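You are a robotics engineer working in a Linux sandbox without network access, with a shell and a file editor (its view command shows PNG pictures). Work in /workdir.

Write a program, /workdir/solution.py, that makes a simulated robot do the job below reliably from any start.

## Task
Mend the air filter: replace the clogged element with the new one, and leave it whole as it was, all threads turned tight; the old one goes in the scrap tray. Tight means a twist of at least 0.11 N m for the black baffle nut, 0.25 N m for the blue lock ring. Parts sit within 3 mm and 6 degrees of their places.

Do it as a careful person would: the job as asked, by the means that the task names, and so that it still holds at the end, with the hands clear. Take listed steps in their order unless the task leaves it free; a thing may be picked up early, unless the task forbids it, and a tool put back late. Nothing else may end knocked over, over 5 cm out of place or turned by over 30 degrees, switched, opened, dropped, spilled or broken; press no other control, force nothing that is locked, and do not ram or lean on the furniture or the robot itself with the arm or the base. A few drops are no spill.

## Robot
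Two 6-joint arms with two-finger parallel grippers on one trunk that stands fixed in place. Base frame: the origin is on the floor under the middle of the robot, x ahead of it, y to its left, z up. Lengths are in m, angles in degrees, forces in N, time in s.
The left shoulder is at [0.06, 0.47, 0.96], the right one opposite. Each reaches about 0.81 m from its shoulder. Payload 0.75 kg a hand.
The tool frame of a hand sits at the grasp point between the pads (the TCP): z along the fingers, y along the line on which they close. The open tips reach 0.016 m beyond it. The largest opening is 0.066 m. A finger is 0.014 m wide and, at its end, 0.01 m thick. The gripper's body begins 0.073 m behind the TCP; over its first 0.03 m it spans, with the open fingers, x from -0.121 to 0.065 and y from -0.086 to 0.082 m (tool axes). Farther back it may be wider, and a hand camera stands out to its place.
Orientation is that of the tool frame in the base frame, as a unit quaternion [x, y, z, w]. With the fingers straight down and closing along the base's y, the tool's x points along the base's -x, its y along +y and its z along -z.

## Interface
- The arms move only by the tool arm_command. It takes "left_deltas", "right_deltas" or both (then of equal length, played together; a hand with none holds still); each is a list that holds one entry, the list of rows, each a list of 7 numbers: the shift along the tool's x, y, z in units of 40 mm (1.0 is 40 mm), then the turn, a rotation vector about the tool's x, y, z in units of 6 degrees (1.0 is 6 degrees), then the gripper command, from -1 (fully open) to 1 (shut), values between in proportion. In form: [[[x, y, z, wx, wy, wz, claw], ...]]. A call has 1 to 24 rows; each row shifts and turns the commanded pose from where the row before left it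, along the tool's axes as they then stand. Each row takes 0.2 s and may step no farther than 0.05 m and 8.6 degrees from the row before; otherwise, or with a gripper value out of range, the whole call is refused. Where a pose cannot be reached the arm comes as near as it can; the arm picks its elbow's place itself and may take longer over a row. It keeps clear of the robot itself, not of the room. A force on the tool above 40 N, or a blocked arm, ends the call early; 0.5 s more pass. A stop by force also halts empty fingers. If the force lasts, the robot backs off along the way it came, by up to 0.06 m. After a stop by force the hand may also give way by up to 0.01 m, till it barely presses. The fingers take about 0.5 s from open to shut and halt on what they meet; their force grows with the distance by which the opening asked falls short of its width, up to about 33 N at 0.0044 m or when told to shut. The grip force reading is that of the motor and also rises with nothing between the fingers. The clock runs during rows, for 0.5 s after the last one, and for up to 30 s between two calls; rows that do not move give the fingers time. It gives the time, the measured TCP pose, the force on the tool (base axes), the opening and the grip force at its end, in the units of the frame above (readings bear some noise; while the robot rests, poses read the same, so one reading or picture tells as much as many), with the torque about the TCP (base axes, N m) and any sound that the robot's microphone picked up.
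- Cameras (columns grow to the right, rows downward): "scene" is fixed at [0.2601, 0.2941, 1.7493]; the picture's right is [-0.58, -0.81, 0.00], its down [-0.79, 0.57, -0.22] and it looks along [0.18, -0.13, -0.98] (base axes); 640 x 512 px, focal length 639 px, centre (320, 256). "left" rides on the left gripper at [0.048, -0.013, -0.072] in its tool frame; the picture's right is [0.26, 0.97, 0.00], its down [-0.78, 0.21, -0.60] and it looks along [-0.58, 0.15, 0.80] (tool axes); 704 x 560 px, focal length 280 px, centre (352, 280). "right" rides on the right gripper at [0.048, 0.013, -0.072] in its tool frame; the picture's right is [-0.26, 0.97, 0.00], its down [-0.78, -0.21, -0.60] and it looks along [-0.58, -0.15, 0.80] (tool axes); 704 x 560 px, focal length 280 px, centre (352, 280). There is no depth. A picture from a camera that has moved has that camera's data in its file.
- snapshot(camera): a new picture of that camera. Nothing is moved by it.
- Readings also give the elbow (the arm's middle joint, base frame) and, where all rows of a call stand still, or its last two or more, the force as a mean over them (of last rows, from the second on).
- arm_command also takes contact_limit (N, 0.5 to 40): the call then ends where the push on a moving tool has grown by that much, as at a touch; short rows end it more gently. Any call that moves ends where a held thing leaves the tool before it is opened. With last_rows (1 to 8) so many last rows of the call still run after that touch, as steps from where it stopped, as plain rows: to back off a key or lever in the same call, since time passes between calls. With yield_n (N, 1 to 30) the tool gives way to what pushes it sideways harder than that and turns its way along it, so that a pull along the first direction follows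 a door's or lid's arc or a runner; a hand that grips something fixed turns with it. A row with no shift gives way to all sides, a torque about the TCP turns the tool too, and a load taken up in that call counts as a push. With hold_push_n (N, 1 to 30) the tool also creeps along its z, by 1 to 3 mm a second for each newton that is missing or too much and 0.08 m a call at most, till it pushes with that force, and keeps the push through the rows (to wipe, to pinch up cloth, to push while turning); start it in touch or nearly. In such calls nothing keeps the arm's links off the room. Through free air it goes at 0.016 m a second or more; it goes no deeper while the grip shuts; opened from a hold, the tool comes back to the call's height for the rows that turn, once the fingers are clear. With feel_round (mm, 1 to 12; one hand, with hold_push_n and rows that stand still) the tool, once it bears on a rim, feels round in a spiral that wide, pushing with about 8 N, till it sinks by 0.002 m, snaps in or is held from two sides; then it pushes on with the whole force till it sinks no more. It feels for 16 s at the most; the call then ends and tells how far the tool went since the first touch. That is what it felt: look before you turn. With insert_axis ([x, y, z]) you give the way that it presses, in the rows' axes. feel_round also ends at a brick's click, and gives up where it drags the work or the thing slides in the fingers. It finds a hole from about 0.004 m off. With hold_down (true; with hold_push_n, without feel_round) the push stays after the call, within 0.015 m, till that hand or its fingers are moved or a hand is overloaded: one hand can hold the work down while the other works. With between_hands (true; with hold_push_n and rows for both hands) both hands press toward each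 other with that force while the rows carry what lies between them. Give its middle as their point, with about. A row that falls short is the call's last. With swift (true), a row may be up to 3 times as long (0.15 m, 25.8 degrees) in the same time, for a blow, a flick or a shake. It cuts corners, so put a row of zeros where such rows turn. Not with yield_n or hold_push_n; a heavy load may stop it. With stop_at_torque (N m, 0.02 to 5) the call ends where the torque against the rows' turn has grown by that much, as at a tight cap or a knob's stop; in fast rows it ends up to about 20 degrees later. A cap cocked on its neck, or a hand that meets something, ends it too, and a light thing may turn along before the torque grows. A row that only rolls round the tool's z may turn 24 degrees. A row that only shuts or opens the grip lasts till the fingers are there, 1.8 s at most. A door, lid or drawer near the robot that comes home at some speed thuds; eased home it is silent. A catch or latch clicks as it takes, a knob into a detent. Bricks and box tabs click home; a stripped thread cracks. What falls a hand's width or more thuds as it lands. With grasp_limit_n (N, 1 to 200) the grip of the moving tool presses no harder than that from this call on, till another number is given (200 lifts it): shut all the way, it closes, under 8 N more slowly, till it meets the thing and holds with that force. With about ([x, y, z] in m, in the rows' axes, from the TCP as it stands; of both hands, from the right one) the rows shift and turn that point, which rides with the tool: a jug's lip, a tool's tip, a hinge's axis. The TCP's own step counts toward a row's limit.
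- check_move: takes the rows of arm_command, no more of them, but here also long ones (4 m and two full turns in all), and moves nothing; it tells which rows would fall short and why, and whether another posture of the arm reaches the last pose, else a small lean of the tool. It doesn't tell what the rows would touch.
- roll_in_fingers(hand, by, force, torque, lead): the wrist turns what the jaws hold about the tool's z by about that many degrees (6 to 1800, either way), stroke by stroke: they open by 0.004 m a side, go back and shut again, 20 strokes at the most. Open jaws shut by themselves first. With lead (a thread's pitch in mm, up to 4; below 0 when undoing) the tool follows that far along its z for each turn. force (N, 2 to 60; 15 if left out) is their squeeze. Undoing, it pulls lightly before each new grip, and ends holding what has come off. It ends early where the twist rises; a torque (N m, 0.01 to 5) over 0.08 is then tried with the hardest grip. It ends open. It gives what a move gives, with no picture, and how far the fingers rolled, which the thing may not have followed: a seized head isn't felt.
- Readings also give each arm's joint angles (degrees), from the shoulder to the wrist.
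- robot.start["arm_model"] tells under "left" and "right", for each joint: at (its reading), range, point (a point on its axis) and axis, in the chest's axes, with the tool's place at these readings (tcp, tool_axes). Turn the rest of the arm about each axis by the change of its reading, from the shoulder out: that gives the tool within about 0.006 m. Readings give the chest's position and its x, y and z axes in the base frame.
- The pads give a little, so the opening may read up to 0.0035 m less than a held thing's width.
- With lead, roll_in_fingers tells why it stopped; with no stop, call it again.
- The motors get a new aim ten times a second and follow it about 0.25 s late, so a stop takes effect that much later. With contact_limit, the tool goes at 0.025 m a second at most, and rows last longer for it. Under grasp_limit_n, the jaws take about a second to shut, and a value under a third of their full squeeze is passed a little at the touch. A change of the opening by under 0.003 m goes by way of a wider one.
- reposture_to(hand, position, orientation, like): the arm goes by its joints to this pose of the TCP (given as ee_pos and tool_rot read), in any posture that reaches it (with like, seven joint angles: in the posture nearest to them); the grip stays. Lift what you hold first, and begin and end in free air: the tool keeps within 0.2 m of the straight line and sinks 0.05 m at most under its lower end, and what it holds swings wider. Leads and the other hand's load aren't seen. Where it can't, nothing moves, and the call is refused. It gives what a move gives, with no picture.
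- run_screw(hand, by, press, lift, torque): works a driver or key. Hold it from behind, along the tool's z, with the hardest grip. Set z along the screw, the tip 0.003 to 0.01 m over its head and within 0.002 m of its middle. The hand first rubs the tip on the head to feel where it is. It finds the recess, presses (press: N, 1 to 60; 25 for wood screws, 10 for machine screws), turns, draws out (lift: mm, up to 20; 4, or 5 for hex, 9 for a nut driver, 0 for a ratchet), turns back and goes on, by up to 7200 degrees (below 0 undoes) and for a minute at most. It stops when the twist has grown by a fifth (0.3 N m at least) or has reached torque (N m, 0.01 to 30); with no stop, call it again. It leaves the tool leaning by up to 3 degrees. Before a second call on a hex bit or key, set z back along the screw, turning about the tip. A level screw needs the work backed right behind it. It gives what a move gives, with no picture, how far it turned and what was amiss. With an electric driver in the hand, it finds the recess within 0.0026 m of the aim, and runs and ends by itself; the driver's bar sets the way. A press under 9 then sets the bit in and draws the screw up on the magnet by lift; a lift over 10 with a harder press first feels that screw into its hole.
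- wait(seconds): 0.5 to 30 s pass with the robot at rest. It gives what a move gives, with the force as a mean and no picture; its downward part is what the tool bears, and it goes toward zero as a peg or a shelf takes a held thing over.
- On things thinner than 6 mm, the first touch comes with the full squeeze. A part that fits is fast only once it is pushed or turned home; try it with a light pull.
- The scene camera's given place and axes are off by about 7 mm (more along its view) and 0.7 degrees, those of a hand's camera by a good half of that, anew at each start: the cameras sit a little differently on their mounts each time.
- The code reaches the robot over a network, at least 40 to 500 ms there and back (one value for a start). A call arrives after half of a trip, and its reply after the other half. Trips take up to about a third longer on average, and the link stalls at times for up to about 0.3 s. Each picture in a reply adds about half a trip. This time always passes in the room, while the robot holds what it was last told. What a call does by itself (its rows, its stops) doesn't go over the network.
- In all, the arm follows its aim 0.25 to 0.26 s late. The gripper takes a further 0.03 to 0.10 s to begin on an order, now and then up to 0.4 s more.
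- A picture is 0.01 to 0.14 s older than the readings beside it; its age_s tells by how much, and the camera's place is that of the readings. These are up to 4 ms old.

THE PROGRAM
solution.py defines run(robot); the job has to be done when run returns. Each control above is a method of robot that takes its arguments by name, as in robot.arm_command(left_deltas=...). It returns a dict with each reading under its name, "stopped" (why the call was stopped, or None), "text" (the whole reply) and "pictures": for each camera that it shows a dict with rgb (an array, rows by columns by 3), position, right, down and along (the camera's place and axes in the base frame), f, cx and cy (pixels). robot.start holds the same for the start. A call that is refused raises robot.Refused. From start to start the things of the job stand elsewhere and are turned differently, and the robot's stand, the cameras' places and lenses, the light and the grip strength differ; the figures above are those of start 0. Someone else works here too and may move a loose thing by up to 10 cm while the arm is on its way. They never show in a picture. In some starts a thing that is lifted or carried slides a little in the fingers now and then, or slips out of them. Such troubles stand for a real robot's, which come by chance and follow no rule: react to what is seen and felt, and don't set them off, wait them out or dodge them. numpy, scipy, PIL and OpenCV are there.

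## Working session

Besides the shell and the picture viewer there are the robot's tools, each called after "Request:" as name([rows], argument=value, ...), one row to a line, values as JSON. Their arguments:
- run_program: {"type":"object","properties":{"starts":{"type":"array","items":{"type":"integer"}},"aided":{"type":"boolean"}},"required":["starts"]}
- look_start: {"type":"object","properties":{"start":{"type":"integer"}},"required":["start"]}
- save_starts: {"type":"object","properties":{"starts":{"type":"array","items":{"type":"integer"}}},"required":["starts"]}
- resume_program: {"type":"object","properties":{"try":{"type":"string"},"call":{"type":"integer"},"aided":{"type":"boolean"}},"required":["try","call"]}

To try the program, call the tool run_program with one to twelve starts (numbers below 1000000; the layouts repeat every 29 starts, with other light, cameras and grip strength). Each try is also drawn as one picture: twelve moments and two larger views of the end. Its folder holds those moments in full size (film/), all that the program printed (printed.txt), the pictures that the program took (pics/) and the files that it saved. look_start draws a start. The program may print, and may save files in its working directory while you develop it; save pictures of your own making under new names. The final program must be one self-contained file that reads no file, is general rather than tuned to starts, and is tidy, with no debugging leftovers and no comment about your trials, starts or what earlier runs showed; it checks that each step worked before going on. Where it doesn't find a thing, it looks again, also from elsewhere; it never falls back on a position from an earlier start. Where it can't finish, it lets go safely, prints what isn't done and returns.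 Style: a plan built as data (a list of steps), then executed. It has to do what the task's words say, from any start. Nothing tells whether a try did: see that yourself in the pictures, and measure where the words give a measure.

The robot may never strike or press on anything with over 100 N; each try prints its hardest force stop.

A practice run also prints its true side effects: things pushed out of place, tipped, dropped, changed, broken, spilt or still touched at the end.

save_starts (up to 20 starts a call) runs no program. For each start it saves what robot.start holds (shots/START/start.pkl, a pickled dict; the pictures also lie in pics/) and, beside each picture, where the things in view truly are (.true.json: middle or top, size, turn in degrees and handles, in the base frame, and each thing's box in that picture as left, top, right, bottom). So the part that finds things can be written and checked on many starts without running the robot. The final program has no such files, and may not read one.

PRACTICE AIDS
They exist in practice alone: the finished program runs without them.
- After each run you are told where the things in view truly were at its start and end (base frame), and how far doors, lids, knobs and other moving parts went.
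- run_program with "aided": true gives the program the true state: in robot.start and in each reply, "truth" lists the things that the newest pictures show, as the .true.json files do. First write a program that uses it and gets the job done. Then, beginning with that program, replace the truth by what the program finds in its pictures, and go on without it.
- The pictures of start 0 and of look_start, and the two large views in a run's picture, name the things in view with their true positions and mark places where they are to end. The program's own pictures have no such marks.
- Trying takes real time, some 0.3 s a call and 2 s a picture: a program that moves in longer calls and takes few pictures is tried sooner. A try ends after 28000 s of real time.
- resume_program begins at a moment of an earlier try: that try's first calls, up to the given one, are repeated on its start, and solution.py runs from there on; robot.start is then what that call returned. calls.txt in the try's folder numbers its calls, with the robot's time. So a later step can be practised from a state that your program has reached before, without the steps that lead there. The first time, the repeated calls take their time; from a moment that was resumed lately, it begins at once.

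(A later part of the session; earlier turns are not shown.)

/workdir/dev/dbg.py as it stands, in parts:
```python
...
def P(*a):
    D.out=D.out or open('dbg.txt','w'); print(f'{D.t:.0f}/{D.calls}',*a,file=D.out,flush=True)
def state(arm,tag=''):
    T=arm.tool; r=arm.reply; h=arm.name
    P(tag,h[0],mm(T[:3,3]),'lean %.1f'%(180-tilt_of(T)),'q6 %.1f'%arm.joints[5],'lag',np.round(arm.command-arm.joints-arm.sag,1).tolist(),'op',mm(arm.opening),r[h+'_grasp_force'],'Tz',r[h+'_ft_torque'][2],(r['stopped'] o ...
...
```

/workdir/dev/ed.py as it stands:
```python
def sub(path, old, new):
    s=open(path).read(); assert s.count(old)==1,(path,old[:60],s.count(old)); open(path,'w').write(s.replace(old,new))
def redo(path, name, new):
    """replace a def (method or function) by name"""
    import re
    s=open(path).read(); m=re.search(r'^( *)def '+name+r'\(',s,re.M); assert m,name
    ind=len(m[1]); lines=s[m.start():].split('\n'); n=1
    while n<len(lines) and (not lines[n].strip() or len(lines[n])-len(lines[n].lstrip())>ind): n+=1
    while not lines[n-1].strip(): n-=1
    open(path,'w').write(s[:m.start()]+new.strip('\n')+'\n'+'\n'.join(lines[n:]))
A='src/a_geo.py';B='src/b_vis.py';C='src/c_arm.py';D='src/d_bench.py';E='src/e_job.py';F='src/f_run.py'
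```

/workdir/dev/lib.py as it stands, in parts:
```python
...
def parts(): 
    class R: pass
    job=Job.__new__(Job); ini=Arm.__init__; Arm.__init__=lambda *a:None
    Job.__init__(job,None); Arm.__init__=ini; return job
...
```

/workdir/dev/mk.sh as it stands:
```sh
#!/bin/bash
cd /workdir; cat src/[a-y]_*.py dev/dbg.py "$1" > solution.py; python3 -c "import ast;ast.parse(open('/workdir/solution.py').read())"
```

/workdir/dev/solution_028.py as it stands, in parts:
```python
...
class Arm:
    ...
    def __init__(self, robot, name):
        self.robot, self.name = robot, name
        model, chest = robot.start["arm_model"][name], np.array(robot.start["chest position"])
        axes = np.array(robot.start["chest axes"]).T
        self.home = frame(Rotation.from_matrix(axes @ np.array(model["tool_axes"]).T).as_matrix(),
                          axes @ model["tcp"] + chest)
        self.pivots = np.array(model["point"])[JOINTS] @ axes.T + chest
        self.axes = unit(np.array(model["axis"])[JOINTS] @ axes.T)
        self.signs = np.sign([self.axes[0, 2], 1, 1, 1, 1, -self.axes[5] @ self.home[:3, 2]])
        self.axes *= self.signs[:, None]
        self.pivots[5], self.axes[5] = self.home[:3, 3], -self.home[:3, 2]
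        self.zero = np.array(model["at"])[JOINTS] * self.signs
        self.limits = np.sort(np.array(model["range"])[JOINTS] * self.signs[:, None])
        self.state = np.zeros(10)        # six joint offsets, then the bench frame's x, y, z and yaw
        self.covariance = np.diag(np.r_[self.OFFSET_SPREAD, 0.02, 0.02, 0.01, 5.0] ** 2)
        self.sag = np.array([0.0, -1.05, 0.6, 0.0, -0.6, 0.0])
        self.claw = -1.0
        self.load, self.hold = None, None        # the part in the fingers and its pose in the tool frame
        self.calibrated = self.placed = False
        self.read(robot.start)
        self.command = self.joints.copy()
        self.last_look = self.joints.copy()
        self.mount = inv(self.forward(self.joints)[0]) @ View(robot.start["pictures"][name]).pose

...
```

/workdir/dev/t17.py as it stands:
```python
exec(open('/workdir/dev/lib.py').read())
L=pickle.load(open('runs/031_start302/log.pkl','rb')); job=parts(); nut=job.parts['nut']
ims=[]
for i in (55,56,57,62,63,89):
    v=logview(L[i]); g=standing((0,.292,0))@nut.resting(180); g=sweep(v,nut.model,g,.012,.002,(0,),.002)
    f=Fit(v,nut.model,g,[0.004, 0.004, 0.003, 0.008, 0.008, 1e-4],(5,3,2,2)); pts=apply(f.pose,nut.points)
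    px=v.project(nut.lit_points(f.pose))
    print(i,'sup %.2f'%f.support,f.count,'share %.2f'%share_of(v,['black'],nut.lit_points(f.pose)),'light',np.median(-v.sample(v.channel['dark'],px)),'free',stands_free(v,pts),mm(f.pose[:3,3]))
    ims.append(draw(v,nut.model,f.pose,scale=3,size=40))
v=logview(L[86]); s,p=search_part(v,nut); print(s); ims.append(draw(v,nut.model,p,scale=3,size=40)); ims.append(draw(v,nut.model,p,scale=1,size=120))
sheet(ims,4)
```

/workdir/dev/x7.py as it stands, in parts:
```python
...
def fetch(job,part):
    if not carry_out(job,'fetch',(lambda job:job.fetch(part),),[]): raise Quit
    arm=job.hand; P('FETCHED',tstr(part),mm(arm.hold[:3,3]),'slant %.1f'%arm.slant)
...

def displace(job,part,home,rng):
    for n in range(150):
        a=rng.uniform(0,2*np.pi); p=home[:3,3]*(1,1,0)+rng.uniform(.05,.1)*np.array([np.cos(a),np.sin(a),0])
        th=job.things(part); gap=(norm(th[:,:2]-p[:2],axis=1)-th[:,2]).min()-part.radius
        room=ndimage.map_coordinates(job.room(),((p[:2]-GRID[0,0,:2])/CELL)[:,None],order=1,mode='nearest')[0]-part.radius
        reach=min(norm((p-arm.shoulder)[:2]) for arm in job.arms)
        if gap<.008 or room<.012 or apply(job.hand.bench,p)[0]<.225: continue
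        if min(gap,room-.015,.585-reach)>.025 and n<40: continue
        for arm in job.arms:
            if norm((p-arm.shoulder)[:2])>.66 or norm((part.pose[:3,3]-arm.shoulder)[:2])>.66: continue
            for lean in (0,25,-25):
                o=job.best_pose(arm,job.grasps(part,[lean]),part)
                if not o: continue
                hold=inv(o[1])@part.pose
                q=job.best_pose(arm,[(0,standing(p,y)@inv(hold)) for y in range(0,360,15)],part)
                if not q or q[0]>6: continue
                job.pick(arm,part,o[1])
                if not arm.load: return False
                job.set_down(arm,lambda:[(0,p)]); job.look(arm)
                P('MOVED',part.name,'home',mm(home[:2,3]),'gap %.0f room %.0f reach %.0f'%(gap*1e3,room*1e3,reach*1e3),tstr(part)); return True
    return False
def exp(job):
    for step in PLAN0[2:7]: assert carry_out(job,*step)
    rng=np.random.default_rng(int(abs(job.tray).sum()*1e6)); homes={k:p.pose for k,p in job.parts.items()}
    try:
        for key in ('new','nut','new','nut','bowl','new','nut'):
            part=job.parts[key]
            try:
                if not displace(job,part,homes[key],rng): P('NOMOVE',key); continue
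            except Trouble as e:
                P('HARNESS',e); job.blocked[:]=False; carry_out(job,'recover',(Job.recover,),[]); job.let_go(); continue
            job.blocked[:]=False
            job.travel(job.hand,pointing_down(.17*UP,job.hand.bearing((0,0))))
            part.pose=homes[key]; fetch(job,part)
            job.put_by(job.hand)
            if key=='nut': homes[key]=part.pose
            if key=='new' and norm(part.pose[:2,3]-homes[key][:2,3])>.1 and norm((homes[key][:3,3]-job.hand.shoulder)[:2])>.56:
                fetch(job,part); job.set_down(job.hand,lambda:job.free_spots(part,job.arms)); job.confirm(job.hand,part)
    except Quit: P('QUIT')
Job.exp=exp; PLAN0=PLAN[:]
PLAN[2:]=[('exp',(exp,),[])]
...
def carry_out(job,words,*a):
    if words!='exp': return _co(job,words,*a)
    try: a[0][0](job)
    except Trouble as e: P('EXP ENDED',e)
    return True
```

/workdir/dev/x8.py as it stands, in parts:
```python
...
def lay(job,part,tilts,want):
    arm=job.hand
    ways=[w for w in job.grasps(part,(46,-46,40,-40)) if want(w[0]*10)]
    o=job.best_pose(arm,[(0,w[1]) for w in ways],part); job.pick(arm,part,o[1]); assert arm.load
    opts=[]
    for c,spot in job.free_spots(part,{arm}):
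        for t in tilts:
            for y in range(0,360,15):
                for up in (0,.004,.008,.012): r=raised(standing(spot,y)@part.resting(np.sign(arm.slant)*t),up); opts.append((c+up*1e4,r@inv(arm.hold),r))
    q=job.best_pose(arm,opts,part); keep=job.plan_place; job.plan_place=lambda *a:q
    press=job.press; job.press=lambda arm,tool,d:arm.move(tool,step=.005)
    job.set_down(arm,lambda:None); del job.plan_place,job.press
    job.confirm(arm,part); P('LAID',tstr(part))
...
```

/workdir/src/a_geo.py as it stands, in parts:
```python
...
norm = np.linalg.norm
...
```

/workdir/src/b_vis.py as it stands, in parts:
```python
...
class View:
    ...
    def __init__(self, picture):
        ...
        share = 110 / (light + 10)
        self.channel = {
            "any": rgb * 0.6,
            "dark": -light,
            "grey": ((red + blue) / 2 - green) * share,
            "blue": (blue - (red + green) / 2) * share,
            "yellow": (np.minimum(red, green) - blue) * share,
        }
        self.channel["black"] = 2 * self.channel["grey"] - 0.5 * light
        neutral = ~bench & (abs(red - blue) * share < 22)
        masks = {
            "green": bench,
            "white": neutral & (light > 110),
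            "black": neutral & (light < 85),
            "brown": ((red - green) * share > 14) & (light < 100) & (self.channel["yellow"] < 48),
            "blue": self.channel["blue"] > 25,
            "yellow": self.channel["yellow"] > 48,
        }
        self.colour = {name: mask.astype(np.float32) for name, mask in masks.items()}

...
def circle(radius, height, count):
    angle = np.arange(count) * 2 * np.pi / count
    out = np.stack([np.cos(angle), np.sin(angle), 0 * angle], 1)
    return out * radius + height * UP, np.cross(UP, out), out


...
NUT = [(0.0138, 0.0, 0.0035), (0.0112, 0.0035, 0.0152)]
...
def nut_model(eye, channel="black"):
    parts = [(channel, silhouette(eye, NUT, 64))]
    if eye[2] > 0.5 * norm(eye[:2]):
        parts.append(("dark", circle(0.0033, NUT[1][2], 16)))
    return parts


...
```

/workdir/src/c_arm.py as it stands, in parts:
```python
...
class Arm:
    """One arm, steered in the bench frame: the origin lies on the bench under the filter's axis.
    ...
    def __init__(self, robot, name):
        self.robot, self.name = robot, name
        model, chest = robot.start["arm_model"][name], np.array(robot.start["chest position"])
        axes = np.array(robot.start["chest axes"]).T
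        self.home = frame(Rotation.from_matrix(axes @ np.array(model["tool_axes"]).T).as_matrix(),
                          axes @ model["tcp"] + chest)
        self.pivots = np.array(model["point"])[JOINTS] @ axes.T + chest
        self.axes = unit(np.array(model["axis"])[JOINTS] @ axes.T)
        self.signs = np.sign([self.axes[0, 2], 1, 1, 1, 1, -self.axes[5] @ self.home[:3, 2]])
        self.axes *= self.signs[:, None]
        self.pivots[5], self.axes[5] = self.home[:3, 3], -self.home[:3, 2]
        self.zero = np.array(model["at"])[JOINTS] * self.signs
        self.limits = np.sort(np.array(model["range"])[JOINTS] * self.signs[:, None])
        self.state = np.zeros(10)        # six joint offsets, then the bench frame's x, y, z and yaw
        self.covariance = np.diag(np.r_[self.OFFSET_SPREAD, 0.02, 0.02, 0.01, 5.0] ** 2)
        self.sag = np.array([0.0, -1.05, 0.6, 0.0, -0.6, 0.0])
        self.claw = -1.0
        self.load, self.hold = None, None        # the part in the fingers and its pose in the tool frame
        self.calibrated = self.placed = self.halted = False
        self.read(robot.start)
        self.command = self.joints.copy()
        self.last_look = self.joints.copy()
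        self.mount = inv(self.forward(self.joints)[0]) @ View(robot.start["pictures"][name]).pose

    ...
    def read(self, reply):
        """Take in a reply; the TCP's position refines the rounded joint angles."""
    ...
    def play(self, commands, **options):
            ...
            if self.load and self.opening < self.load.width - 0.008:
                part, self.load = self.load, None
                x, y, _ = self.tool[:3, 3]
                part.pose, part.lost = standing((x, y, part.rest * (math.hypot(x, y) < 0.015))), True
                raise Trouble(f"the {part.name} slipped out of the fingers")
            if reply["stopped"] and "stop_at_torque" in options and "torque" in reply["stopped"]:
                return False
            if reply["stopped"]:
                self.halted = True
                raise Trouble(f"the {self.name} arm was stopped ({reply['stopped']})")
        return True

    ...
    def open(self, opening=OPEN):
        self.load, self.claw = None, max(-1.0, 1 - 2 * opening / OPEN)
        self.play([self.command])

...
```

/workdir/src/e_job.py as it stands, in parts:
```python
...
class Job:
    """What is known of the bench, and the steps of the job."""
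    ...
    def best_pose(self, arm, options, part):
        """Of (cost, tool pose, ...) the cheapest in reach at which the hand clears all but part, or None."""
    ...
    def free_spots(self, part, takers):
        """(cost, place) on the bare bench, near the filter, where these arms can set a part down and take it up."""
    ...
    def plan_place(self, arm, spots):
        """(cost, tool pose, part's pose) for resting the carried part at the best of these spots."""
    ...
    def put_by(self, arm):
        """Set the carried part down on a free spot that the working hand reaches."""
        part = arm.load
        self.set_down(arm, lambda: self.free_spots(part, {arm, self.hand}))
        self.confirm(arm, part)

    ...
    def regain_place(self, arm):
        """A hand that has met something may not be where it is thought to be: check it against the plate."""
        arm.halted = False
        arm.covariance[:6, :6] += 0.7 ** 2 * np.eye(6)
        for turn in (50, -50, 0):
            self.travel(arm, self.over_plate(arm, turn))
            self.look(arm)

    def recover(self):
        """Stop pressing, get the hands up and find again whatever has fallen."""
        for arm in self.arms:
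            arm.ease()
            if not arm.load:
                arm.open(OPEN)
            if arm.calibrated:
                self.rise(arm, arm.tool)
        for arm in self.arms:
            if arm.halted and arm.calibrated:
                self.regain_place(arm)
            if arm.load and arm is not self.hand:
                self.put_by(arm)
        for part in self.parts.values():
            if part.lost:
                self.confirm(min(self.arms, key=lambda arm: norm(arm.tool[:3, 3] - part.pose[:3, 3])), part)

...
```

```bash
cd /workdir; cat /tmp/new.txt; sed -i 's/self.channel\["black"\] = 2 \* self.channel\["grey"\] - 0.5 \* light/self.channel["black"] = self.channel["grey"] - light/' src/b_vis.py; sed -i 's/;\? *row+=\[s,norm(pose\[:2,3\]-p\[:2\]),pose\[2,3\]-g\[2,3\],search_part(v,nut)\[0\]\]/; row+=[s,norm(pose[:2,3]-p[:2]),pose[2,3]-g[2,3],1]/' dev/t18.py
export OMP_NUM_THREADS=1 OPENBLAS_NUM_THREADS=1; (timeout 560 python3 dev/t18.py '02[456]*' > /tmp/old.txt 2>&1 &  timeout 560 python3 dev/t18.py '0[23][91]*' > /tmp/new.txt 2>&1; wait); cat /tmp/old.txt; echo; cat /tmp/new.txt
```

```text
close 74 dark support [0.89 0.99 1.   1.  ] err [0.9, 1.9, 2.0] dz [0.9, 2.0, 3.3] search<.62 0
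close 74 black support [0.92 0.99 1.   1.  ] err [0.9, 1.8, 1.9] dz [0.7, 1.9, 3.1] search<.62 0
mid 37 dark support [0.79 1.   1.   1.  ] err [0.9, 1.7, 1.9] dz [1.1, 4.1, 6.0] search<.62 0
mid 37 black support [0.78 0.99 1.   1.  ] err [0.8, 1.6, 1.9] dz [0.7, 3.4, 5.4] search<.62 0
far 1 dark support [0.96 0.96 0.96 0.96] err [5.4, 5.4, 5.4] dz [-1.6, -1.6, -1.6] search<.62 0
far 1 black support [1. 1. 1. 1.] err [6.6, 6.6, 6.6] dz [-2.8, -2.8, -2.8] search<.62 0

close 158 dark support [0.92 0.99 1.   1.  ] err [1.1, 2.8, 5.3] dz [0.8, 2.1, 4.5] search<.62 0
close 158 black support [0.91 0.98 1.   1.  ] err [1.1, 2.9, 5.2] dz [0.5, 1.9, 4.1] search<.62 0
mid 92 dark support [0.   0.99 1.   1.  ] err [0.9, 2.3, 3.6] dz [1.4, 4.3, 7.6] search<.62 0
mid 92 black support [0.   0.99 1.   1.  ] err [0.9, 2.2, 3.6] dz [0.7, 3.8, 6.8] search<.62 0
far 7 dark support [1. 1. 1. 1.] err [9.7, 10.8, 10.9] dz [-8.8, -8.3, 4.4] search<.62 0
far 7 black support [0.99 0.99 1.   1.  ] err [9.7, 11.0, 11.4] dz [-9.3, -8.0, 3.3] search<.62 0
flipped 94 dark support [0.   0.   0.   0.46] err [8.2, 11.2, 11.2] dz [-2.1, 0.0, 3.5] search<.62 0
flipped 94 black support [0.   0.   0.   0.89] err [6.3, 11.2, 11.2] dz [-3.7, 0.0, 2.0] search<.62 0
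```

```bash
cd /workdir; export OMP_NUM_THREADS=1 OPENBLAS_NUM_THREADS=1; python3 - <<'EOF'
exec(open('dev/ed.py').read())
sub(B,'''    if eye[2] > 0.5 * norm(eye[:2]):
        parts.append(("dark", circle(0.0033, NUT[1][2], 16)))
    return parts
''','''    if abs(eye[2]) > 0.5 * norm(eye[:2]):
        parts.append(("dark", circle(0.0033, NUT[1][2] * (eye[2] > 0), 16)))
    return parts
''')
EOF
for k in 1 1.5 2; do sed -i "s/self.channel\[\"black\"\] = .*/self.channel[\"black\"] = $k * self.channel[\"grey\"] - light/" src/b_vis.py; echo k $k; python3 dev/t18.py '031*' | grep -v "^far"; done; python3 dev/t17.py
```

```text
k 1
close 6 dark support [0.99 0.99 1.   1.  ] err [2.8, 4.9, 5.3] dz [0.1, 2.5, 4.3] search<.62 0
close 6 black support [1. 1. 1. 1.] err [2.6, 4.8, 5.2] dz [0.2, 2.2, 4.0] search<.62 0
mid 2 dark support [0.99 0.99 0.99 0.99] err [1.2, 1.9, 2.0] dz [3.3, 5.2, 7.0] search<.62 0
mid 2 black support [1. 1. 1. 1.] err [1.3, 2.0, 2.1] dz [2.8, 4.5, 6.2] search<.62 0
flipped 94 dark support [0.   0.   0.   0.93] err [4.1, 4.1, 9.4] dz [-1.8, 0.0, 3.7] search<.62 0
flipped 94 black support [0.   0.   0.   0.88] err [2.2, 6.0, 6.8] dz [-3.6, 0.0, 2.5] search<.62 0
k 1.5
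close 6 dark support [0.99 0.99 1.   1.  ] err [2.8, 4.9, 5.3] dz [0.1, 2.5, 4.3] search<.62 0
close 6 black support [0.97 0.97 0.99 1.  ] err [2.5, 4.7, 5.2] dz [0.3, 1.9, 3.7] search<.62 0
mid 2 dark support [0.99 0.99 0.99 0.99] err [1.2, 1.9, 2.0] dz [3.3, 5.2, 7.0] search<.62 0
mid 2 black support [1. 1. 1. 1.] err [1.4, 2.1, 2.1] dz [2.5, 4.0, 5.6] search<.62 0
flipped 94 dark support [0.   0.   0.   0.93] err [4.1, 4.1, 9.4] dz [-1.8, 0.0, 3.7] search<.62 0
flipped 94 black support [0.   0.   0.   0.78] err [2.2, 4.1, 6.0] dz [-2.2, 0.0, 5.4] search<.62 0
k 2
close 6 dark support [0.99 0.99 1.   1.  ] err [2.8, 4.9, 5.3] dz [0.1, 2.5, 4.3] search<.62 0
close 6 black support [0.97 0.97 0.98 0.98] err [2.4, 4.6, 5.1] dz [0.2, 1.5, 3.4] search<.62 0
mid 2 dark support [0.99 0.99 0.99 0.99] err [1.2, 1.9, 2.0] dz [3.3, 5.2, 7.0] search<.62 0
mid 2 black support [0.99 0.99 0.99 0.99] err [1.4, 2.1, 2.2] dz [2.3, 3.6, 4.8] search<.62 0
flipped 94 dark support [0.   0.   0.   0.93] err [4.1, 4.1, 9.4] dz [-1.8, 0.0, 3.7] search<.62 0
flipped 94 black support [0.   0.   0.   0.67] err [2.2, 4.4, 5.2] dz [-0.7, 0.0, 7.9] search<.62 0
55 sup 0.00 0 share 0.00 light 31.073818 free False [-12.0, 280.0, 15.2]
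56 sup 0.81 79 share 1.00 light 54.888153 free True [0.1, 292.4, 16.4]
57 sup 0.88 74 share 0.21 light 90.03061 free True [-0.3, 294.6, 24.1]
62 sup 0.78 39 share 0.00 light 68.741455 free True [-13.5, 300.2, 19.2]
63 sup 0.57 26 share 0.06 light 56.087227 free False [-8.5, 300.2, 15.0]
89 sup 0.93 78 share 0.16 light 88.9664 free True [-0.3, 294.7, 24.4]
0.0Traceback (most recent call last):
  File "/workdir/dev/t17.py", line 10, in <module>
    v=logview(L[86]); s,p=search_part(v,nut); print(s); ims.append(draw(v,nut.model,p,scale=3,size=40)); ims.append(draw(v,nut.model,p,scale=1,size=120))
                                                                   ~~~~^^^^^^^^^^^^^^^^^^^^^^^^^^^^^^^
  File "<string>", line 19, in draw
ValueError: matmul: Input operand 1 does not have enough dimensions (has 0, gufunc core with signature (n?,k),(k,m?)->(n?,m?) requires 1)
```

```bash
cd /workdir; export OMP_NUM_THREADS=1 OPENBLAS_NUM_THREADS=1; sed -i "s/self.channel\[\"black\"\] = .*/self.channel[\"black\"] = self.channel[\"grey\"] - light/; s/neutral & (light < 85)/neutral \& (light < 110)/" src/b_vis.py; (python3 dev/t18.py '0[23][91]*' | grep black > /tmp/old.txt & timeout 570 python3 dev/t14.py new > /tmp/new.txt 2>&1; wait); cat /tmp/old.txt /tmp/new.txt
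```

```text
close 158 black support [0.91 0.98 1.   1.  ] err [1.1, 2.9, 5.2] dz [0.5, 1.9, 4.1] search<.62 0
mid 92 black support [0.92 0.99 1.   1.  ] err [0.9, 2.2, 3.6] dz [1.1, 3.8, 6.8] search<.62 0
far 7 black support [0.99 0.99 1.   1.  ] err [9.7, 11.0, 11.4] dz [-9.3, -8.0, 3.3] search<.62 0
flipped 94 black support [0.85 0.88 0.9  0.93] err [2.7, 6.0, 6.8] dz [-3.6, 4.8, 9.7] search<.62 0
133 156 nut wrong place 0.69 [18.7, 61.6, 16.8] 105 [-81.0, 267.0]
new Counter({('new', 'ok'): 128, ('nut', 'ok'): 127, ('nut', 'none'): 123, ('new', 'none'): 123, ('nut', 'wrong place'): 1})
```

```bash
cd /workdir; python3 - <<'EOF'
exec(open('dev/ed.py').read())
X='dev/x8.py'
sub(X,'''q=job.best_pose(arm,opts,part); keep''','''q=job.best_pose(arm,opts,part) or job.plan_place(arm,job.free_spots(part,{arm})); keep''')
EOF
dev/mk.sh dev/x8.py
```

```text
(no output)
```

Request:
run_program(starts=[302,303], aided=true)

```text
start 302: the program ran to its end; ended at 1030 s after 598 calls; force stops 0; side effects: none; picture: runs/032_start302/film.png
truly, at the start (base frame, m): yellow swirl ring middle [0.315, 0.08, 0.796], turned -90.0 degrees; new element middle [0.407, 0.06, 0.755], turned 43.0 degrees; clear filter bowl middle [0.315, 0.08, 0.831], turned -90.0 degrees; black baffle nut middle [0.315, 0.08, 0.836], turned -90.0 degrees; blue lock ring middle [0.315, 0.08, 0.797], turned -90.0 degrees; clogged element middle [0.315, 0.08, 0.814], turned -90.0 degrees; filter scrap top [0.376, 0.272, 0.744], turned -70.0 degrees; scrap tray middle [0.376, 0.272, 0.754], turned -70.0 degrees; leaflet middle [0.642, -0.049, 0.873], turned -108.0 degrees
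truly, at the end (base frame, m): yellow swirl ring middle [0.315, 0.08, 0.796], turned -90.0 degrees; new element middle [0.315, 0.08, 0.814], turned 44.0 degrees; clear filter bowl middle [0.315, 0.079, 0.831], turned -89.0 degrees; black baffle nut middle [0.315, 0.08, 0.836], turned -160.0 degrees; blue lock ring middle [0.315, 0.08, 0.797], turned 72.0 degrees; clogged element middle [0.374, 0.268, 0.759], turned -45.0 degrees; filter scrap top [0.376, 0.27, 0.744], turned -70.0 degrees; scrap tray middle [0.376, 0.27, 0.754], turned -70.0 degrees; blue abrasive flap middle [0.345, -0.494, 0.766], turned 0.0 degrees; red abrasive flap middle [0.409, -0.494, 0.766], turned 0.0 degrees; green abrasive flap middle [0.281, -0.494, 0.766], turned 0.0 degrees; red abrasive flap middle [0.345, -0.54, 0.766], turned 0.0 degrees; blue abrasive flap middle [0.409, -0.54, 0.766], turned 0.0 degrees; blue abrasive flap middle [0.281, -0.54, 0.766], turned 0.0 degrees; cream flap holder middle [0.345, -0.54, 0.747], turned -90.0 degrees; green abrasive flap middle [0.345, -0.586, 0.766], turned 0.0 degrees
The filter is mended and the clogged element is in the scrap tray.

start 303: the program crashed; ended at 424 s after 201 calls; force stops 0; side effects: none; picture: runs/032_start303/film.png
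truly, at the start (base frame, m): yellow swirl ring middle [0.365, 0.08, 0.796], turned -90.0 degrees; new element middle [0.292, -0.081, 0.755], turned -171.0 degrees; clear filter bowl middle [0.365, 0.08, 0.831], turned -90.0 degrees; black baffle nut middle [0.365, 0.08, 0.836], turned -90.0 degrees; blue lock ring middle [0.365, 0.08, 0.797], turned -90.0 degrees; clogged element middle [0.365, 0.08, 0.814], turned -90.0 degrees; filter scrap top [0.38, 0.316, 0.744], turned -121.0 degrees; scrap tray middle [0.38, 0.316, 0.754], turned -121.0 degrees
truly, at the end (base frame, m): yellow swirl ring middle [0.365, 0.08, 0.796], turned -90.0 degrees; new element middle [0.292, -0.081, 0.755], turned -171.0 degrees; clear filter bowl middle [0.285, 0.198, 0.779], turned -60.0 degrees; black baffle nut middle [0.449, 0.199, 0.747], turned 103.0 degrees; blue lock ring middle [0.285, 0.198, 0.748], turned 1.0 degrees; clogged element middle [0.365, 0.08, 0.814], turned -90.0 degrees; filter scrap top [0.38, 0.316, 0.744], turned -121.0 degrees; scrap tray middle [0.38, 0.316, 0.754], turned -121.0 degrees; leaflet middle [0.749, 0.214, 0.873], turned -84.0 degrees; green abrasive flap middle [0.331, -0.494, 0.766], turned 0.0 degrees; blue abrasive flap middle [0.395, -0.494, 0.766], turned 0.0 degrees; red abrasive flap middle [0.459, -0.494, 0.766], turned 0.0 degrees; blue abrasive flap middle [0.331, -0.54, 0.766], turned 0.0 degrees; red abrasive flap middle [0.395, -0.54, 0.766], turned 0.0 degrees; blue abrasive flap middle [0.459, -0.54, 0.766], turned 0.0 degrees; cream flap holder middle [0.395, -0.54, 0.747], turned -90.0 degrees
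Traceback (most recent call last):
  File "solution.py", line 1585, in run
    try: _run(Spy(robot))
         ~~~~^^^^^^^^^^^^
  File "solution.py", line 1474, in run
    if not carry_out(job, *step):
           ~~~~~~~~~^^^^^^^^^^^^
  File "solution.py", line 1657, in carry_out
    try: a[0][0](job)
         ~~~~~~~^^^^^
  File "solution.py", line 1559, in g
    try: return getattr(job,f.__name__)(*a)
                ~~~~~~~~~~~~~~~~~~~~~~~^^^^
  File "solution.py", line 1641, in exp
    carry_out(job,'lay',(lay,part,tilts,want),[])
    ~~~~~~~~~^^^^^^^^^^^^^^^^^^^^^^^^^^^^^^^^^^^^
  File "solution.py", line 1656, in carry_out
    if words!='exp': return _co(job,words,*a)
                            ~~~^^^^^^^^^^^^^^
  File "solution.py", line 1463, in carry_out
    method(job, *arguments)
    ~~~~~~^^^^^^^^^^^^^^^^^
  File "solution.py", line 1626, in lay
    o=job.best_pose(arm,[(0,w[1]) for w in ways],part); job.pick(arm,part,o[1]); assert arm.load
                                                                          ~^^^
TypeError: 'NoneType' object is not subscriptable
```

```bash
cd /workdir; for s in 302 303; do echo == $s; grep -v "height\|stroke\|  shut\|press aim\|sight .* True" runs/032_start$s/dbg.txt | awk '/LAID/{n++} n>=1' | cut -c1-140 | head -42; done
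```

```text
== 302
358/202 LAID  TRUE [175.0, 250.0] foot -8 tilt 102 yaw 7.0
391/219   #50 hold [5.4, -0.2, 3.8] -144.4 s 0.86 at [176.8, 240.1, 44.3] tilt 104.9  TRUE [177.0, 249.0] foot 21 tilt 105 yaw 8.0
391/219  pick baffle nut left True [176.2, 248.5, 22.1] yaw 90 lean 40
401/222   #51 hold [5.5, -0.2, 3.6] -145.8 s 0.82 at [185.3, 238.8, 149.9] tilt 177.6  TRUE [185.0, 239.0] foot 134 tilt 179 yaw -44.0
404/224   #52 hold [5.5, -0.2, 3.5] -145.8 s 0.75 at [183.0, 240.9, 37.9] tilt 178.9  TRUE [182.0, 241.0] foot 21 tilt 180 yaw -45.0
410/229 LAID  TRUE [186.0, 237.0] foot 0 tilt 180 yaw -45.0
459/255   #58 hold [-2.0, 0.1, 5.9] 133.8 s 1.00 at [192.0, 235.8, 48.6] tilt 179.5  TRUE [189.0, 238.0] foot 30 tilt 179 yaw -46.0
459/255  pick baffle nut left True [187.0, 243.6, 18.1] yaw -60 lean 46
459/255   place cost 7.2 [5.7, 292.4, 14.1] tilt 97.8 yaw 15 lean 36
470/259   #59 hold [-2.0, 0.0, 5.9] 134.1 s 1.00 at [5.7, 289.5, 140.0] tilt 97.3  TRUE [-3.0, 287.0] foot 121 tilt 98 yaw 71.0
474/261   #60 hold [-2.0, 0.0, 6.0] 134.1 s 1.00 at [5.0, 290.1, 36.8] tilt 97.2  TRUE [-4.0, 288.0] foot 17 tilt 98 yaw 72.0
509/282   #65 hold [-5.5, -0.1, 12.6] 65.7 s 0.99 at [7.8, 283.0, 46.5] tilt 103.3  TRUE [-4.0, 281.0] foot 24 tilt 102 yaw 62.0
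509/282  pick baffle nut left True [-7.4, 279.6, 21.7] yaw 14 lean 38
509/282   place cost -9.8 [4.8, 292.2, 6.8] tilt 29.7 yaw 15 lean 36
520/285   #66 hold [-5.5, -0.0, 12.7] 65.2 s 1.00 at [-1.6, 284.6, 131.7] tilt 26.4  TRUE [-6.0, 284.0] foot 122 tilt 27 yaw 178.0
523/287   #67 hold [-5.5, 0.0, 12.7] 65.3 s 1.00 at [-2.9, 285.6, 27.9] tilt 27.2  TRUE [-8.0, 284.0] foot 18 tilt 28 yaw 178.0
555/307   #72 hold [-1.3, -0.1, 22.1] 1.1 s 1.00 at [-1.1, 284.2, 31.9] tilt 1.6  TRUE [-2.0, 284.0] foot 30 tilt 1 yaw -175.0
555/307  pick baffle nut left True [-0.9, 284.6, 24.2] yaw -30 lean 0
555/307 FETCHED  TRUE [-2.0, 284.0] foot 30 tilt 1 yaw -175.0 [-1.3, -0.1, 22.1] slant 1.1
555/307   place cost -17.4 [4.0, 292.0, 0.0] tilt 0.0 yaw -15 lean 1
561/310   #73 hold [-1.4, -0.0, 22.4] 0.9 s 1.00 at [4.1, 295.0, 122.8] tilt 1.1  TRUE [7.0, 287.0] foot 127 tilt 0 yaw -161.0
564/312   #74 hold [-1.4, -0.1, 22.3] 0.8 s 1.00 at [2.1, 291.1, 20.1] tilt 0.5  TRUE [6.0, 282.0] foot 24 tilt 1 yaw -161.0
574/319 NO STOP
581/324  recovered
599/338   #79 hold [-0.6, 0.0, 22.2] -0.9 s 0.93 at [5.5, 290.0, 26.2] tilt 0.4  TRUE [9.0, 281.0] foot 31 tilt 0 yaw -161.0
599/338  pick baffle nut left True [2.8, 290.1, 21.1] yaw -15 lean 0
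599/338 FETCHED  TRUE [9.0, 281.0] foot 31 tilt 0 yaw -161.0 [-0.6, 0.0, 22.2] slant -0.9
599/338   place cost -17.4 [4.0, 292.0, 0.0] tilt 0.0 yaw -15 lean 1
604/341   #80 hold [-0.6, -0.0, 22.2] -0.9 s 1.00 at [6.4, 294.6, 127.4] tilt 0.8  TRUE [9.0, 287.0] foot 132 tilt 1 yaw -160.0
608/343   #81 hold [-0.5, -0.0, 22.0] -0.6 s 1.00 at [2.8, 292.5, 19.9] tilt 0.5  TRUE [7.0, 284.0] foot 24 tilt 0 yaw -161.0
626/354   #83 jump [-4.6, -9.1, 10.5]
640/364   #86 hold [-0.9, 0.2, 27.5] 0.3 s 0.97 at [0.2, -0.6, 111.4] tilt 0.8  TRUE [0.0, 0.0] foot 110 tilt 1 yaw -90.0
640/364  pick clogged element left True [0.0, 0.0, 87.0] yaw -60 lean 0
640/364   place cost 4.3 [67.5, 172.8, 0.0] tilt 0.0 yaw -45 lean 1
645/367   #87 hold [-0.8, 0.2, 27.5] 0.3 s 1.00 at [69.2, 171.2, 127.9] tilt 0.3  TRUE [68.0, 171.0] foot 127 tilt 1 yaw -75.0
645/367   #87 tray True [0.06 0.19 0.  ]
645/367   place cost 2.8 [61.9, 191.8, 4.0] tilt 0.0 yaw -15 lean 1
648/369   #88 hold [-0.8, 0.2, 27.4] 0.5 s 0.97 at [62.6, 190.9, 129.1] tilt 0.5  TRUE [62.0, 190.0] foot 127 tilt 1 yaw -45.0
651/371   #89 hold [-0.9, 0.3, 27.5] 0.4 s 0.94 at [59.6, 189.2, 22.9] tilt 0.6  TRUE [58.0, 188.0] foot 21 tilt 1 yaw -45.0
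662/378   #90 tray True [0.06 0.19 0.  ]
667/382   #92 jump [0.9, -1.3, -2.1]
683/393   #95 hold [-0.9, 0.1, 29.2] 0.9 s 0.97 at [92.3, -19.8, 26.9] tilt 1.0  TRUE [92.0, -20.0] foot 27 tilt 0 yaw 43.0
== 303
423/201 LAID  TRUE [84.0, 119.0] foot 0 tilt 0 yaw 103.0
423/201 {'new element': ([0.292, -0.081, 0.755], 0), 'black baffle nut': ([0.449, 0.199, 0.747], 0), 'blue lock ring': ([0.285, 0.198, 0.748
423/201 END real 424
```

```bash
cd /workdir; python3 - <<'EOF'
s=open('dev/x7.py').read(); head=s[:s.index('def displace')]; tail=s[s.index('Job.exp=exp'):]
open('dev/x9.py','w').write(head+'''
def exp(job):
    part=job.parts['new']
    try:
        fetch(job,part)
        job.hand.state[:6]+=[1.2,-1.3,-.8,0,0,0]; keep=Arm.place_by; Arm.place_by=lambda *a:False
        try: job.put_by(job.hand); P('NO STOP')
        except Trouble as e: P('HARNESS',e)
        Arm.place_by=keep
        carry_out(job,'recover',(Job.recover,),[]); fetch(job,part); job.put_by(job.hand)
    except Quit: P('QUIT')
'''+tail)
EOF
dev/mk.sh dev/x9.py
```

```text
(no output)
```

Request:
run_program(starts=[302,305], aided=true)

```text
start 302: the program ran to its end; ended at 115 s after 70 calls; force stops 0; side effects: none; picture: runs/033_start302/film.png
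truly, at the start (base frame, m): yellow swirl ring middle [0.315, 0.08, 0.796], turned -90.0 degrees; new element middle [0.407, 0.06, 0.755], turned 43.0 degrees; clear filter bowl middle [0.315, 0.08, 0.831], turned -90.0 degrees; black baffle nut middle [0.315, 0.08, 0.836], turned -90.0 degrees; blue lock ring middle [0.315, 0.08, 0.797], turned -90.0 degrees; clogged element middle [0.315, 0.08, 0.814], turned -90.0 degrees; filter scrap top [0.376, 0.272, 0.744], turned -70.0 degrees; scrap tray middle [0.376, 0.272, 0.754], turned -70.0 degrees; leaflet middle [0.642, -0.049, 0.873], turned -108.0 degrees
truly, at the end (base frame, m): yellow swirl ring middle [0.315, 0.08, 0.796], turned -90.0 degrees; new element middle [0.429, 0.129, 0.755], turned -31.0 degrees; clear filter bowl middle [0.315, 0.08, 0.831], turned -90.0 degrees; black baffle nut middle [0.315, 0.08, 0.836], turned -90.0 degrees; blue lock ring middle [0.315, 0.08, 0.797], turned -90.0 degrees; clogged element middle [0.315, 0.08, 0.814], turned -90.0 degrees; filter scrap top [0.376, 0.272, 0.744], turned -70.0 degrees; scrap tray middle [0.376, 0.272, 0.754], turned -70.0 degrees; leaflet middle [0.642, -0.049, 0.873], turned -108.0 degrees; blue abrasive flap middle [0.345, -0.494, 0.766], turned 0.0 degrees; red abrasive flap middle [0.409, -0.494, 0.766], turned 0.0 degrees; green abrasive flap middle [0.281, -0.494, 0.766], turned 0.0 degrees; red abrasive flap middle [0.345, -0.54, 0.766], turned 0.0 degrees; blue abrasive flap middle [0.409, -0.54, 0.766], turned 0.0 degrees; blue abrasive flap middle [0.281, -0.54, 0.766], turned 0.0 degrees; cream flap holder middle [0.345, -0.54, 0.747], turned -90.0 degrees
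The filter is mended and the clogged element is in the scrap tray.

start 305: the program ran to its end; ended at 142 s after 76 calls; force stops 0; side effects: none; picture: runs/033_start305/film.png
truly, at the start (base frame, m): yellow swirl ring middle [0.415, 0.08, 0.796], turned -90.0 degrees; new element middle [0.453, 0.252, 0.755], turned 78.0 degrees; clear filter bowl middle [0.415, 0.08, 0.831], turned -90.0 degrees; black baffle nut middle [0.415, 0.08, 0.836], turned -90.0 degrees; blue lock ring middle [0.415, 0.08, 0.797], turned -90.0 degrees; clogged element middle [0.415, 0.08, 0.814], turned -90.0 degrees; filter scrap top [0.345, 0.321, 0.744], turned -118.0 degrees; scrap tray middle [0.345, 0.321, 0.754], turned -118.0 degrees; leaflet middle [0.647, 0.088, 0.873], turned -82.0 degrees
truly, at the end (base frame, m): yellow swirl ring middle [0.415, 0.08, 0.796], turned -90.0 degrees; new element middle [0.451, 0.219, 0.755], turned 77.0 degrees; clear filter bowl middle [0.415, 0.08, 0.831], turned -90.0 degrees; black baffle nut middle [0.415, 0.08, 0.836], turned -90.0 degrees; blue lock ring middle [0.415, 0.08, 0.797], turned -90.0 degrees; clogged element middle [0.415, 0.08, 0.814], turned -90.0 degrees; filter scrap top [0.345, 0.321, 0.744], turned -118.0 degrees; scrap tray middle [0.345, 0.321, 0.754], turned -118.0 degrees; leaflet middle [0.647, 0.088, 0.873], turned -82.0 degrees; green abrasive flap middle [0.381, -0.494, 0.766], turned 0.0 degrees; blue abrasive flap middle [0.445, -0.494, 0.766], turned 0.0 degrees; blue abrasive flap middle [0.381, -0.54, 0.766], turned 0.0 degrees; red abrasive flap middle [0.445, -0.54, 0.766], turned 0.0 degrees; red abrasive flap middle [0.509, -0.494, 0.766], turned 0.0 degrees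; red abrasive flap middle [0.381, -0.586, 0.766], turned 0.0 degrees; cream flap holder middle [0.445, -0.54, 0.747], turned -90.0 degrees
The filter is mended and the clogged element is in the scrap tray.
```

```bash
cd /workdir; for s in 302 305; do echo == $s; grep -v "height\|stroke\|  shut" runs/033_start$s/dbg.txt | awk '/FETCHED/{n++} n>=1' | cut -c1-170 | head -24; done
```

```text
== 302
57/32 FETCHED  TRUE [91.0, -19.0] foot 28 tilt 0 yaw 44.0 [-0.8, -0.0, 26.6] slant 1.4
57/32   place cost -17.9 [128.0, 52.0, 0.0] tilt 0.0 yaw -30 lean 1
64/35   #10 hold [-1.3, 0.1, 28.5] 0.2 s 0.90 at [129.1, 53.0, 150.5] tilt 1.2  TRUE [117.0, 49.0] foot 135 tilt 3 yaw -17.0
67/37   #11 hold [-1.0, 0.1, 27.4] 0.6 s 0.99 at [126.4, 50.4, 24.8] tilt 0.6  TRUE [112.0, 50.0] foot 9 tilt 2 yaw -17.0
70/38   press aim [127.4, 52.4, 27.4] l [130.0, 47.9, 43.3] lean 1.4 q6 11.6 lag [0.1, 2.2, -0.3, -0.3, -0.1, -0.1] op 23.5 19.2 Tz -0.02 
74/42   #12 sight new element True [131.3, 46.7, 16.4] tilt 2.1  TRUE [115.0, 46.0] foot 0 tilt 0 yaw -17.0
74/42 NO STOP
81/47  recovered
83/50   #13 sight new element True [132.4, 46.5, 16.5] tilt 2.1  TRUE [115.0, 46.0] foot 0 tilt 0 yaw -17.0
88/53   #14 sight new element True [131.1, 47.0, 16.1] tilt 1.9  TRUE [115.0, 46.0] foot 0 tilt 0 yaw -17.0
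93/57   #15 sight new element True [131.0, 46.7, 15.9] tilt 2.4  TRUE [115.0, 46.0] foot 0 tilt 0 yaw -17.0
98/60   #16 hold [-0.2, 0.0, 28.8] 2.4 s 0.96 at [130.4, 47.0, 43.7] tilt 2.0  TRUE [116.0, 46.0] foot 28 tilt 0 yaw -17.0
98/60  pick new element left True [130.7, 47.1, 44.4] yaw -30 lean 0
98/60 FETCHED  TRUE [116.0, 46.0] foot 28 tilt 0 yaw -17.0 [-0.2, 0.0, 28.8] slant 2.4
98/60   place cost -18.0 [128.0, 52.0, 0.0] tilt 0.0 yaw -45 lean 2
104/63   #17 hold [-0.1, -0.0, 28.4] 2.5 s 0.96 at [128.2, 52.5, 154.9] tilt 0.1  TRUE [117.0, 49.0] foot 138 tilt 2 yaw -32.0
107/65   #18 hold [-0.2, 0.1, 28.9] 2.4 s 1.00 at [128.1, 51.4, 21.6] tilt 0.1  TRUE [113.0, 50.0] foot 6 tilt 2 yaw -32.0
111/66   press aim [128.8, 51.3, 28.9] l [129.8, 49.2, 43.8] lean 1.3 q6 -3.2 lag [0.1, 2.2, -0.5, 0.1, -0.6, -0.1] op 23.6 18.4 Tz 0.03 
115/70   #19 sight new element True [129.9, 49.5, 15.9] tilt 2.0  TRUE [114.0, 49.0] foot 0 tilt 0 yaw -31.0
115/70 STEP 3 end real 117
115/70 {'new element': ([0.429, 0.129, 0.755], 0), 'black baffle nut': ([0.315, 0.08, 0.836], 0), 'blue lock ring': ([0.315, 0.08, 0.797], 0), 'clogged element': ([0.315,
115/70 END real 117
== 305
79/40 FETCHED  TRUE [37.0, 172.0] foot 31 tilt 0 yaw 77.0 [-0.6, 0.1, 27.5] slant 0.5
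79/40   place cost -18.7 [28.0, 148.0, 0.0] tilt 0.0 yaw -150 lean 1
86/43   #10 hold [-0.6, 0.1, 27.6] 0.3 s 0.89 at [27.3, 148.5, 149.2] tilt 0.5  TRUE [17.0, 145.0] foot 136 tilt 2 yaw 76.0
90/45   #11 hold [-0.6, -0.0, 27.4] 0.6 s 0.89 at [29.2, 147.5, 18.8] tilt 0.3  TRUE [15.0, 146.0] foot 7 tilt 2 yaw 76.0
94/46   press aim [28.3, 148.2, 27.4] l [33.5, 145.3, 39.0] lean 1.9 q6 -113.4 lag [-0.1, 1.6, 0.3, -0.2, -0.4, 0.1] op 23.4 22.0 Tz 0.03 
98/50   #12 sight new element True [34.2, 144.9, 14.0] tilt 1.9  TRUE [19.0, 144.0] foot 0 tilt 0 yaw 76.0
98/50 NO STOP
106/55  recovered
110/58   #13 sight new element True [34.0, 145.0, 18.1] tilt 1.6  TRUE [19.0, 144.0] foot 0 tilt 0 yaw 76.0
115/61   #14 jump [-9.8, 5.8, -3.6]
115/61   #14 sight new element True [23.6, 151.5, 10.2] tilt 1.0  TRUE [19.0, 144.0] foot 0 tilt 0 yaw 76.0
118/63   #15 jump [0.5, -0.9, -2.4]
118/63   #15 sight new element True [23.0, 150.9, 6.4] tilt 1.1  TRUE [19.0, 144.0] foot 0 tilt 0 yaw 76.0
123/66   #16 hold [-0.5, 0.3, 28.1] 0.2 s 0.83 at [24.7, 149.2, 38.0] tilt 0.5  TRUE [21.0, 142.0] foot 32 tilt 0 yaw 76.0
123/66  pick new element left True [33.6, 145.3, 42.0] yaw -135 lean 0
123/66 FETCHED  TRUE [21.0, 142.0] foot 32 tilt 0 yaw 76.0 [-0.5, 0.3, 28.1] slant 0.2
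123/66   place cost -18.8 [36.0, 148.0, 0.0] tilt 0.0 yaw -135 lean 1
129/69   #17 hold [-0.4, 0.3, 27.9] 0.2 s 0.89 at [35.8, 147.6, 151.6] tilt 0.3  TRUE [30.0, 141.0] foot 145 tilt 1 yaw 76.0
133/71   #18 hold [-0.6, 0.3, 28.8] -1.1 s 0.87 at [35.1, 147.8, 17.6] tilt 1.4  TRUE [32.0, 141.0] foot 12 tilt 1 yaw 77.0
137/72   press aim [36.8, 148.8, 28.8] l [40.1, 147.0, 34.3] lean 0.6 q6 -100.1 lag [0.1, 0.8, 0.3, 0.5, -0.4, -0.4] op 24.0 22.3 Tz -0.02 
142/76   #19 jump [-2.5, -4.1, -2.2]
142/76   #19 sight new element True [38.7, 142.2, 5.5] tilt 0.6  TRUE [36.0, 139.0] foot 0 tilt 0 yaw 77.0
142/76 STEP 3 end real 137
142/76 {'new element': ([0.451, 0.219, 0.755], 0), 'black baffle nut': ([0.415, 0.08, 0.836], 0), 'blue lock ring': ([0.415, 0.08, 0.797], 0), 'clogged element': ([0.415,
```

```bash
cd /workdir; python3 - <<'EOF'
exec(open('dev/ed.py').read())
sub(C,'self.calibrated = self.placed = self.halted = False','self.calibrated = self.placed = False')
sub(C,'''                self.halted = True
''','')
sub(E,'''        """A hand that has met something may not be where it is thought to be: check it against the plate."""
        arm.halted = False
''','''        """Doubt the joint offsets, and learn them again from good views of the plate."""
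''')
sub(E,'''            if arm.halted and arm.calibrated:
''','''            if arm.calibrated and not arm.placed and (arm.load or arm is self.hand):
''')
sub(E,'''"""Stop pressing, get the hands up and find again whatever has fallen."""''','''"""Stop pressing, get the hands up, make sure of where they are and find again whatever has fallen."""''')
EOF
dev/mk.sh dev/x9.py; awk 'length>120 {print FILENAME": "FNR": "length": "$0}' src/*.py
```

```text
src/b_vis.py: 369: 127:         return norm(self.pose[:2, 3]) < 0.003 and -0.008 < self.pose[2, 3] - self.rest < self.leeway and tilt_of(self.pose) < 6
src/d_bench.py: 33: 125:         ring = [(channel, (points + RING_SEAT * UP, *rest)) for channel, (points, *rest) in ring_model(eye - RING_SEAT * UP)]
src/d_bench.py: 36: 123:     count, _, sizes, middles = cv2.connectedComponentsWithStats(cv2.dilate(np.uint8(view.colour["blue"]), np.ones((5, 5))))
src/d_bench.py: 104: 126:               if norm(place) < 0.08 or share_of(view, ["green", "yellow"], place + circle(2.4 * part.radius, 0, 24)[0]) > 0.3]
src/e_job.py: 239: 122:         middle = apply(part.pose, (part.grip_height - PINCH) * UP if tilt < 45 else part.waist) + 0.002 * UP * (tilt > 45)
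src/e_job.py: 246: 123:                 ways.append((math.degrees(math.acos(np.clip(abs(along) if part.reversible else along, -1, 1))) / 10, tool))
src/e_job.py: 356: 123:         fits = [Fit(view, thread.model, standing((0, 0, part.pose[2, 3] + shift)), [4e-4, 4e-4, 0.003, 0.004, 0.004, 1e-4])
src/e_job.py: 453: 121:             if len(heights) > 2 and heights[-1] - thread.seat > 0.003 and heights[-1] - heights[-3] < 0.7 * thread.pitch:
```

Request:
run_program(starts=[302], aided=true)

```text
start 302: the program ran to its end; ended at 125 s after 76 calls; force stops 0; side effects: none; picture: runs/034_start302/film.png
truly, at the start (base frame, m): yellow swirl ring middle [0.315, 0.08, 0.796], turned -90.0 degrees; new element middle [0.407, 0.06, 0.755], turned 43.0 degrees; clear filter bowl middle [0.315, 0.08, 0.831], turned -90.0 degrees; black baffle nut middle [0.315, 0.08, 0.836], turned -90.0 degrees; blue lock ring middle [0.315, 0.08, 0.797], turned -90.0 degrees; clogged element middle [0.315, 0.08, 0.814], turned -90.0 degrees; filter scrap top [0.376, 0.272, 0.744], turned -70.0 degrees; scrap tray middle [0.376, 0.272, 0.754], turned -70.0 degrees; leaflet middle [0.642, -0.049, 0.873], turned -108.0 degrees
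truly, at the end (base frame, m): yellow swirl ring middle [0.315, 0.08, 0.796], turned -90.0 degrees; new element middle [0.444, 0.128, 0.755], turned -45.0 degrees; clear filter bowl middle [0.315, 0.08, 0.831], turned -90.0 degrees; black baffle nut middle [0.315, 0.08, 0.836], turned -90.0 degrees; blue lock ring middle [0.315, 0.08, 0.797], turned -90.0 degrees; clogged element middle [0.315, 0.08, 0.814], turned -90.0 degrees; filter scrap top [0.376, 0.272, 0.744], turned -70.0 degrees; scrap tray middle [0.376, 0.272, 0.754], turned -70.0 degrees; leaflet middle [0.642, -0.049, 0.873], turned -108.0 degrees; blue abrasive flap middle [0.345, -0.494, 0.766], turned 0.0 degrees; red abrasive flap middle [0.409, -0.494, 0.766], turned 0.0 degrees; green abrasive flap middle [0.281, -0.494, 0.766], turned 0.0 degrees; red abrasive flap middle [0.345, -0.54, 0.766], turned 0.0 degrees; blue abrasive flap middle [0.409, -0.54, 0.766], turned 0.0 degrees; blue abrasive flap middle [0.281, -0.54, 0.766], turned 0.0 degrees; cream flap holder middle [0.345, -0.54, 0.747], turned -90.0 degrees
The filter is mended and the clogged element is in the scrap tray.
```

```bash
cd /workdir; for s in 302; do echo == $s; grep -v "height\|stroke\|  shut" runs/034_start$s/dbg.txt | awk '/NO STOP|HARNESS/{n++} n>=1' | cut -c1-150 | head -16; done
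```

```text
== 302
72/40 NO STOP
81/47   #13 jump [-10.4, -0.5, -13.4]
88/51  recovered
92/54   #16 sight new element True [137.4, 59.3, 2.5] tilt 0.3  TRUE [137.0, 59.0] foot 0 tilt 0 yaw -61.0
92/54  pick new element left False [151.4, 60.0, 44.4] yaw -45 lean 0
95/57   #17 sight new element True [137.5, 59.3, 2.6] tilt 0.1  TRUE [137.0, 59.0] foot 0 tilt 0 yaw -61.0
100/60   #18 sight new element True [137.5, 59.4, 2.2] tilt 0.3  TRUE [137.0, 59.0] foot 0 tilt 0 yaw -61.0
104/63   #19 sight new element True [137.6, 59.3, 2.3] tilt 0.4  TRUE [137.0, 59.0] foot 0 tilt 0 yaw -61.0
108/66   #20 hold [-0.4, 0.2, 29.2] 0.1 s 0.90 at [139.1, 58.5, 28.6] tilt 0.5  TRUE [138.0, 59.0] foot 28 tilt 0 yaw -61.0
108/66  pick new element left True [137.5, 59.2, 30.5] yaw -45 lean 0
108/66 FETCHED  TRUE [138.0, 59.0] foot 28 tilt 0 yaw -61.0 [-0.4, 0.2, 29.2] slant 0.1
108/66   place cost -17.9 [128.0, 52.0, 0.0] tilt 0.0 yaw -30 lean 0
114/69   #21 hold [-0.1, 0.1, 30.6] 0.3 s 0.97 at [127.4, 52.7, 150.4] tilt 0.3  TRUE [127.0, 53.0] foot 148 tilt 0 yaw -45.0
118/71   #22 hold [-0.1, 0.1, 30.6] 0.3 s 0.97 at [127.2, 52.4, 23.3] tilt 0.3  TRUE [127.0, 53.0] foot 21 tilt 0 yaw -45.0
121/72   press aim [128.1, 52.0, 30.6] l [129.4, 49.8, 32.6] lean 0.3 q6 12.0 lag [0.1, 0.3, 0.3, 0.1, -0.2, -0.2] op 23.5 18.5 Tz 0.02 
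125/76   #23 sight new element True [129.9, 48.3, 2.3] tilt 0.3  TRUE [129.0, 48.0] foot 0 tilt 0 yaw -45.0
```

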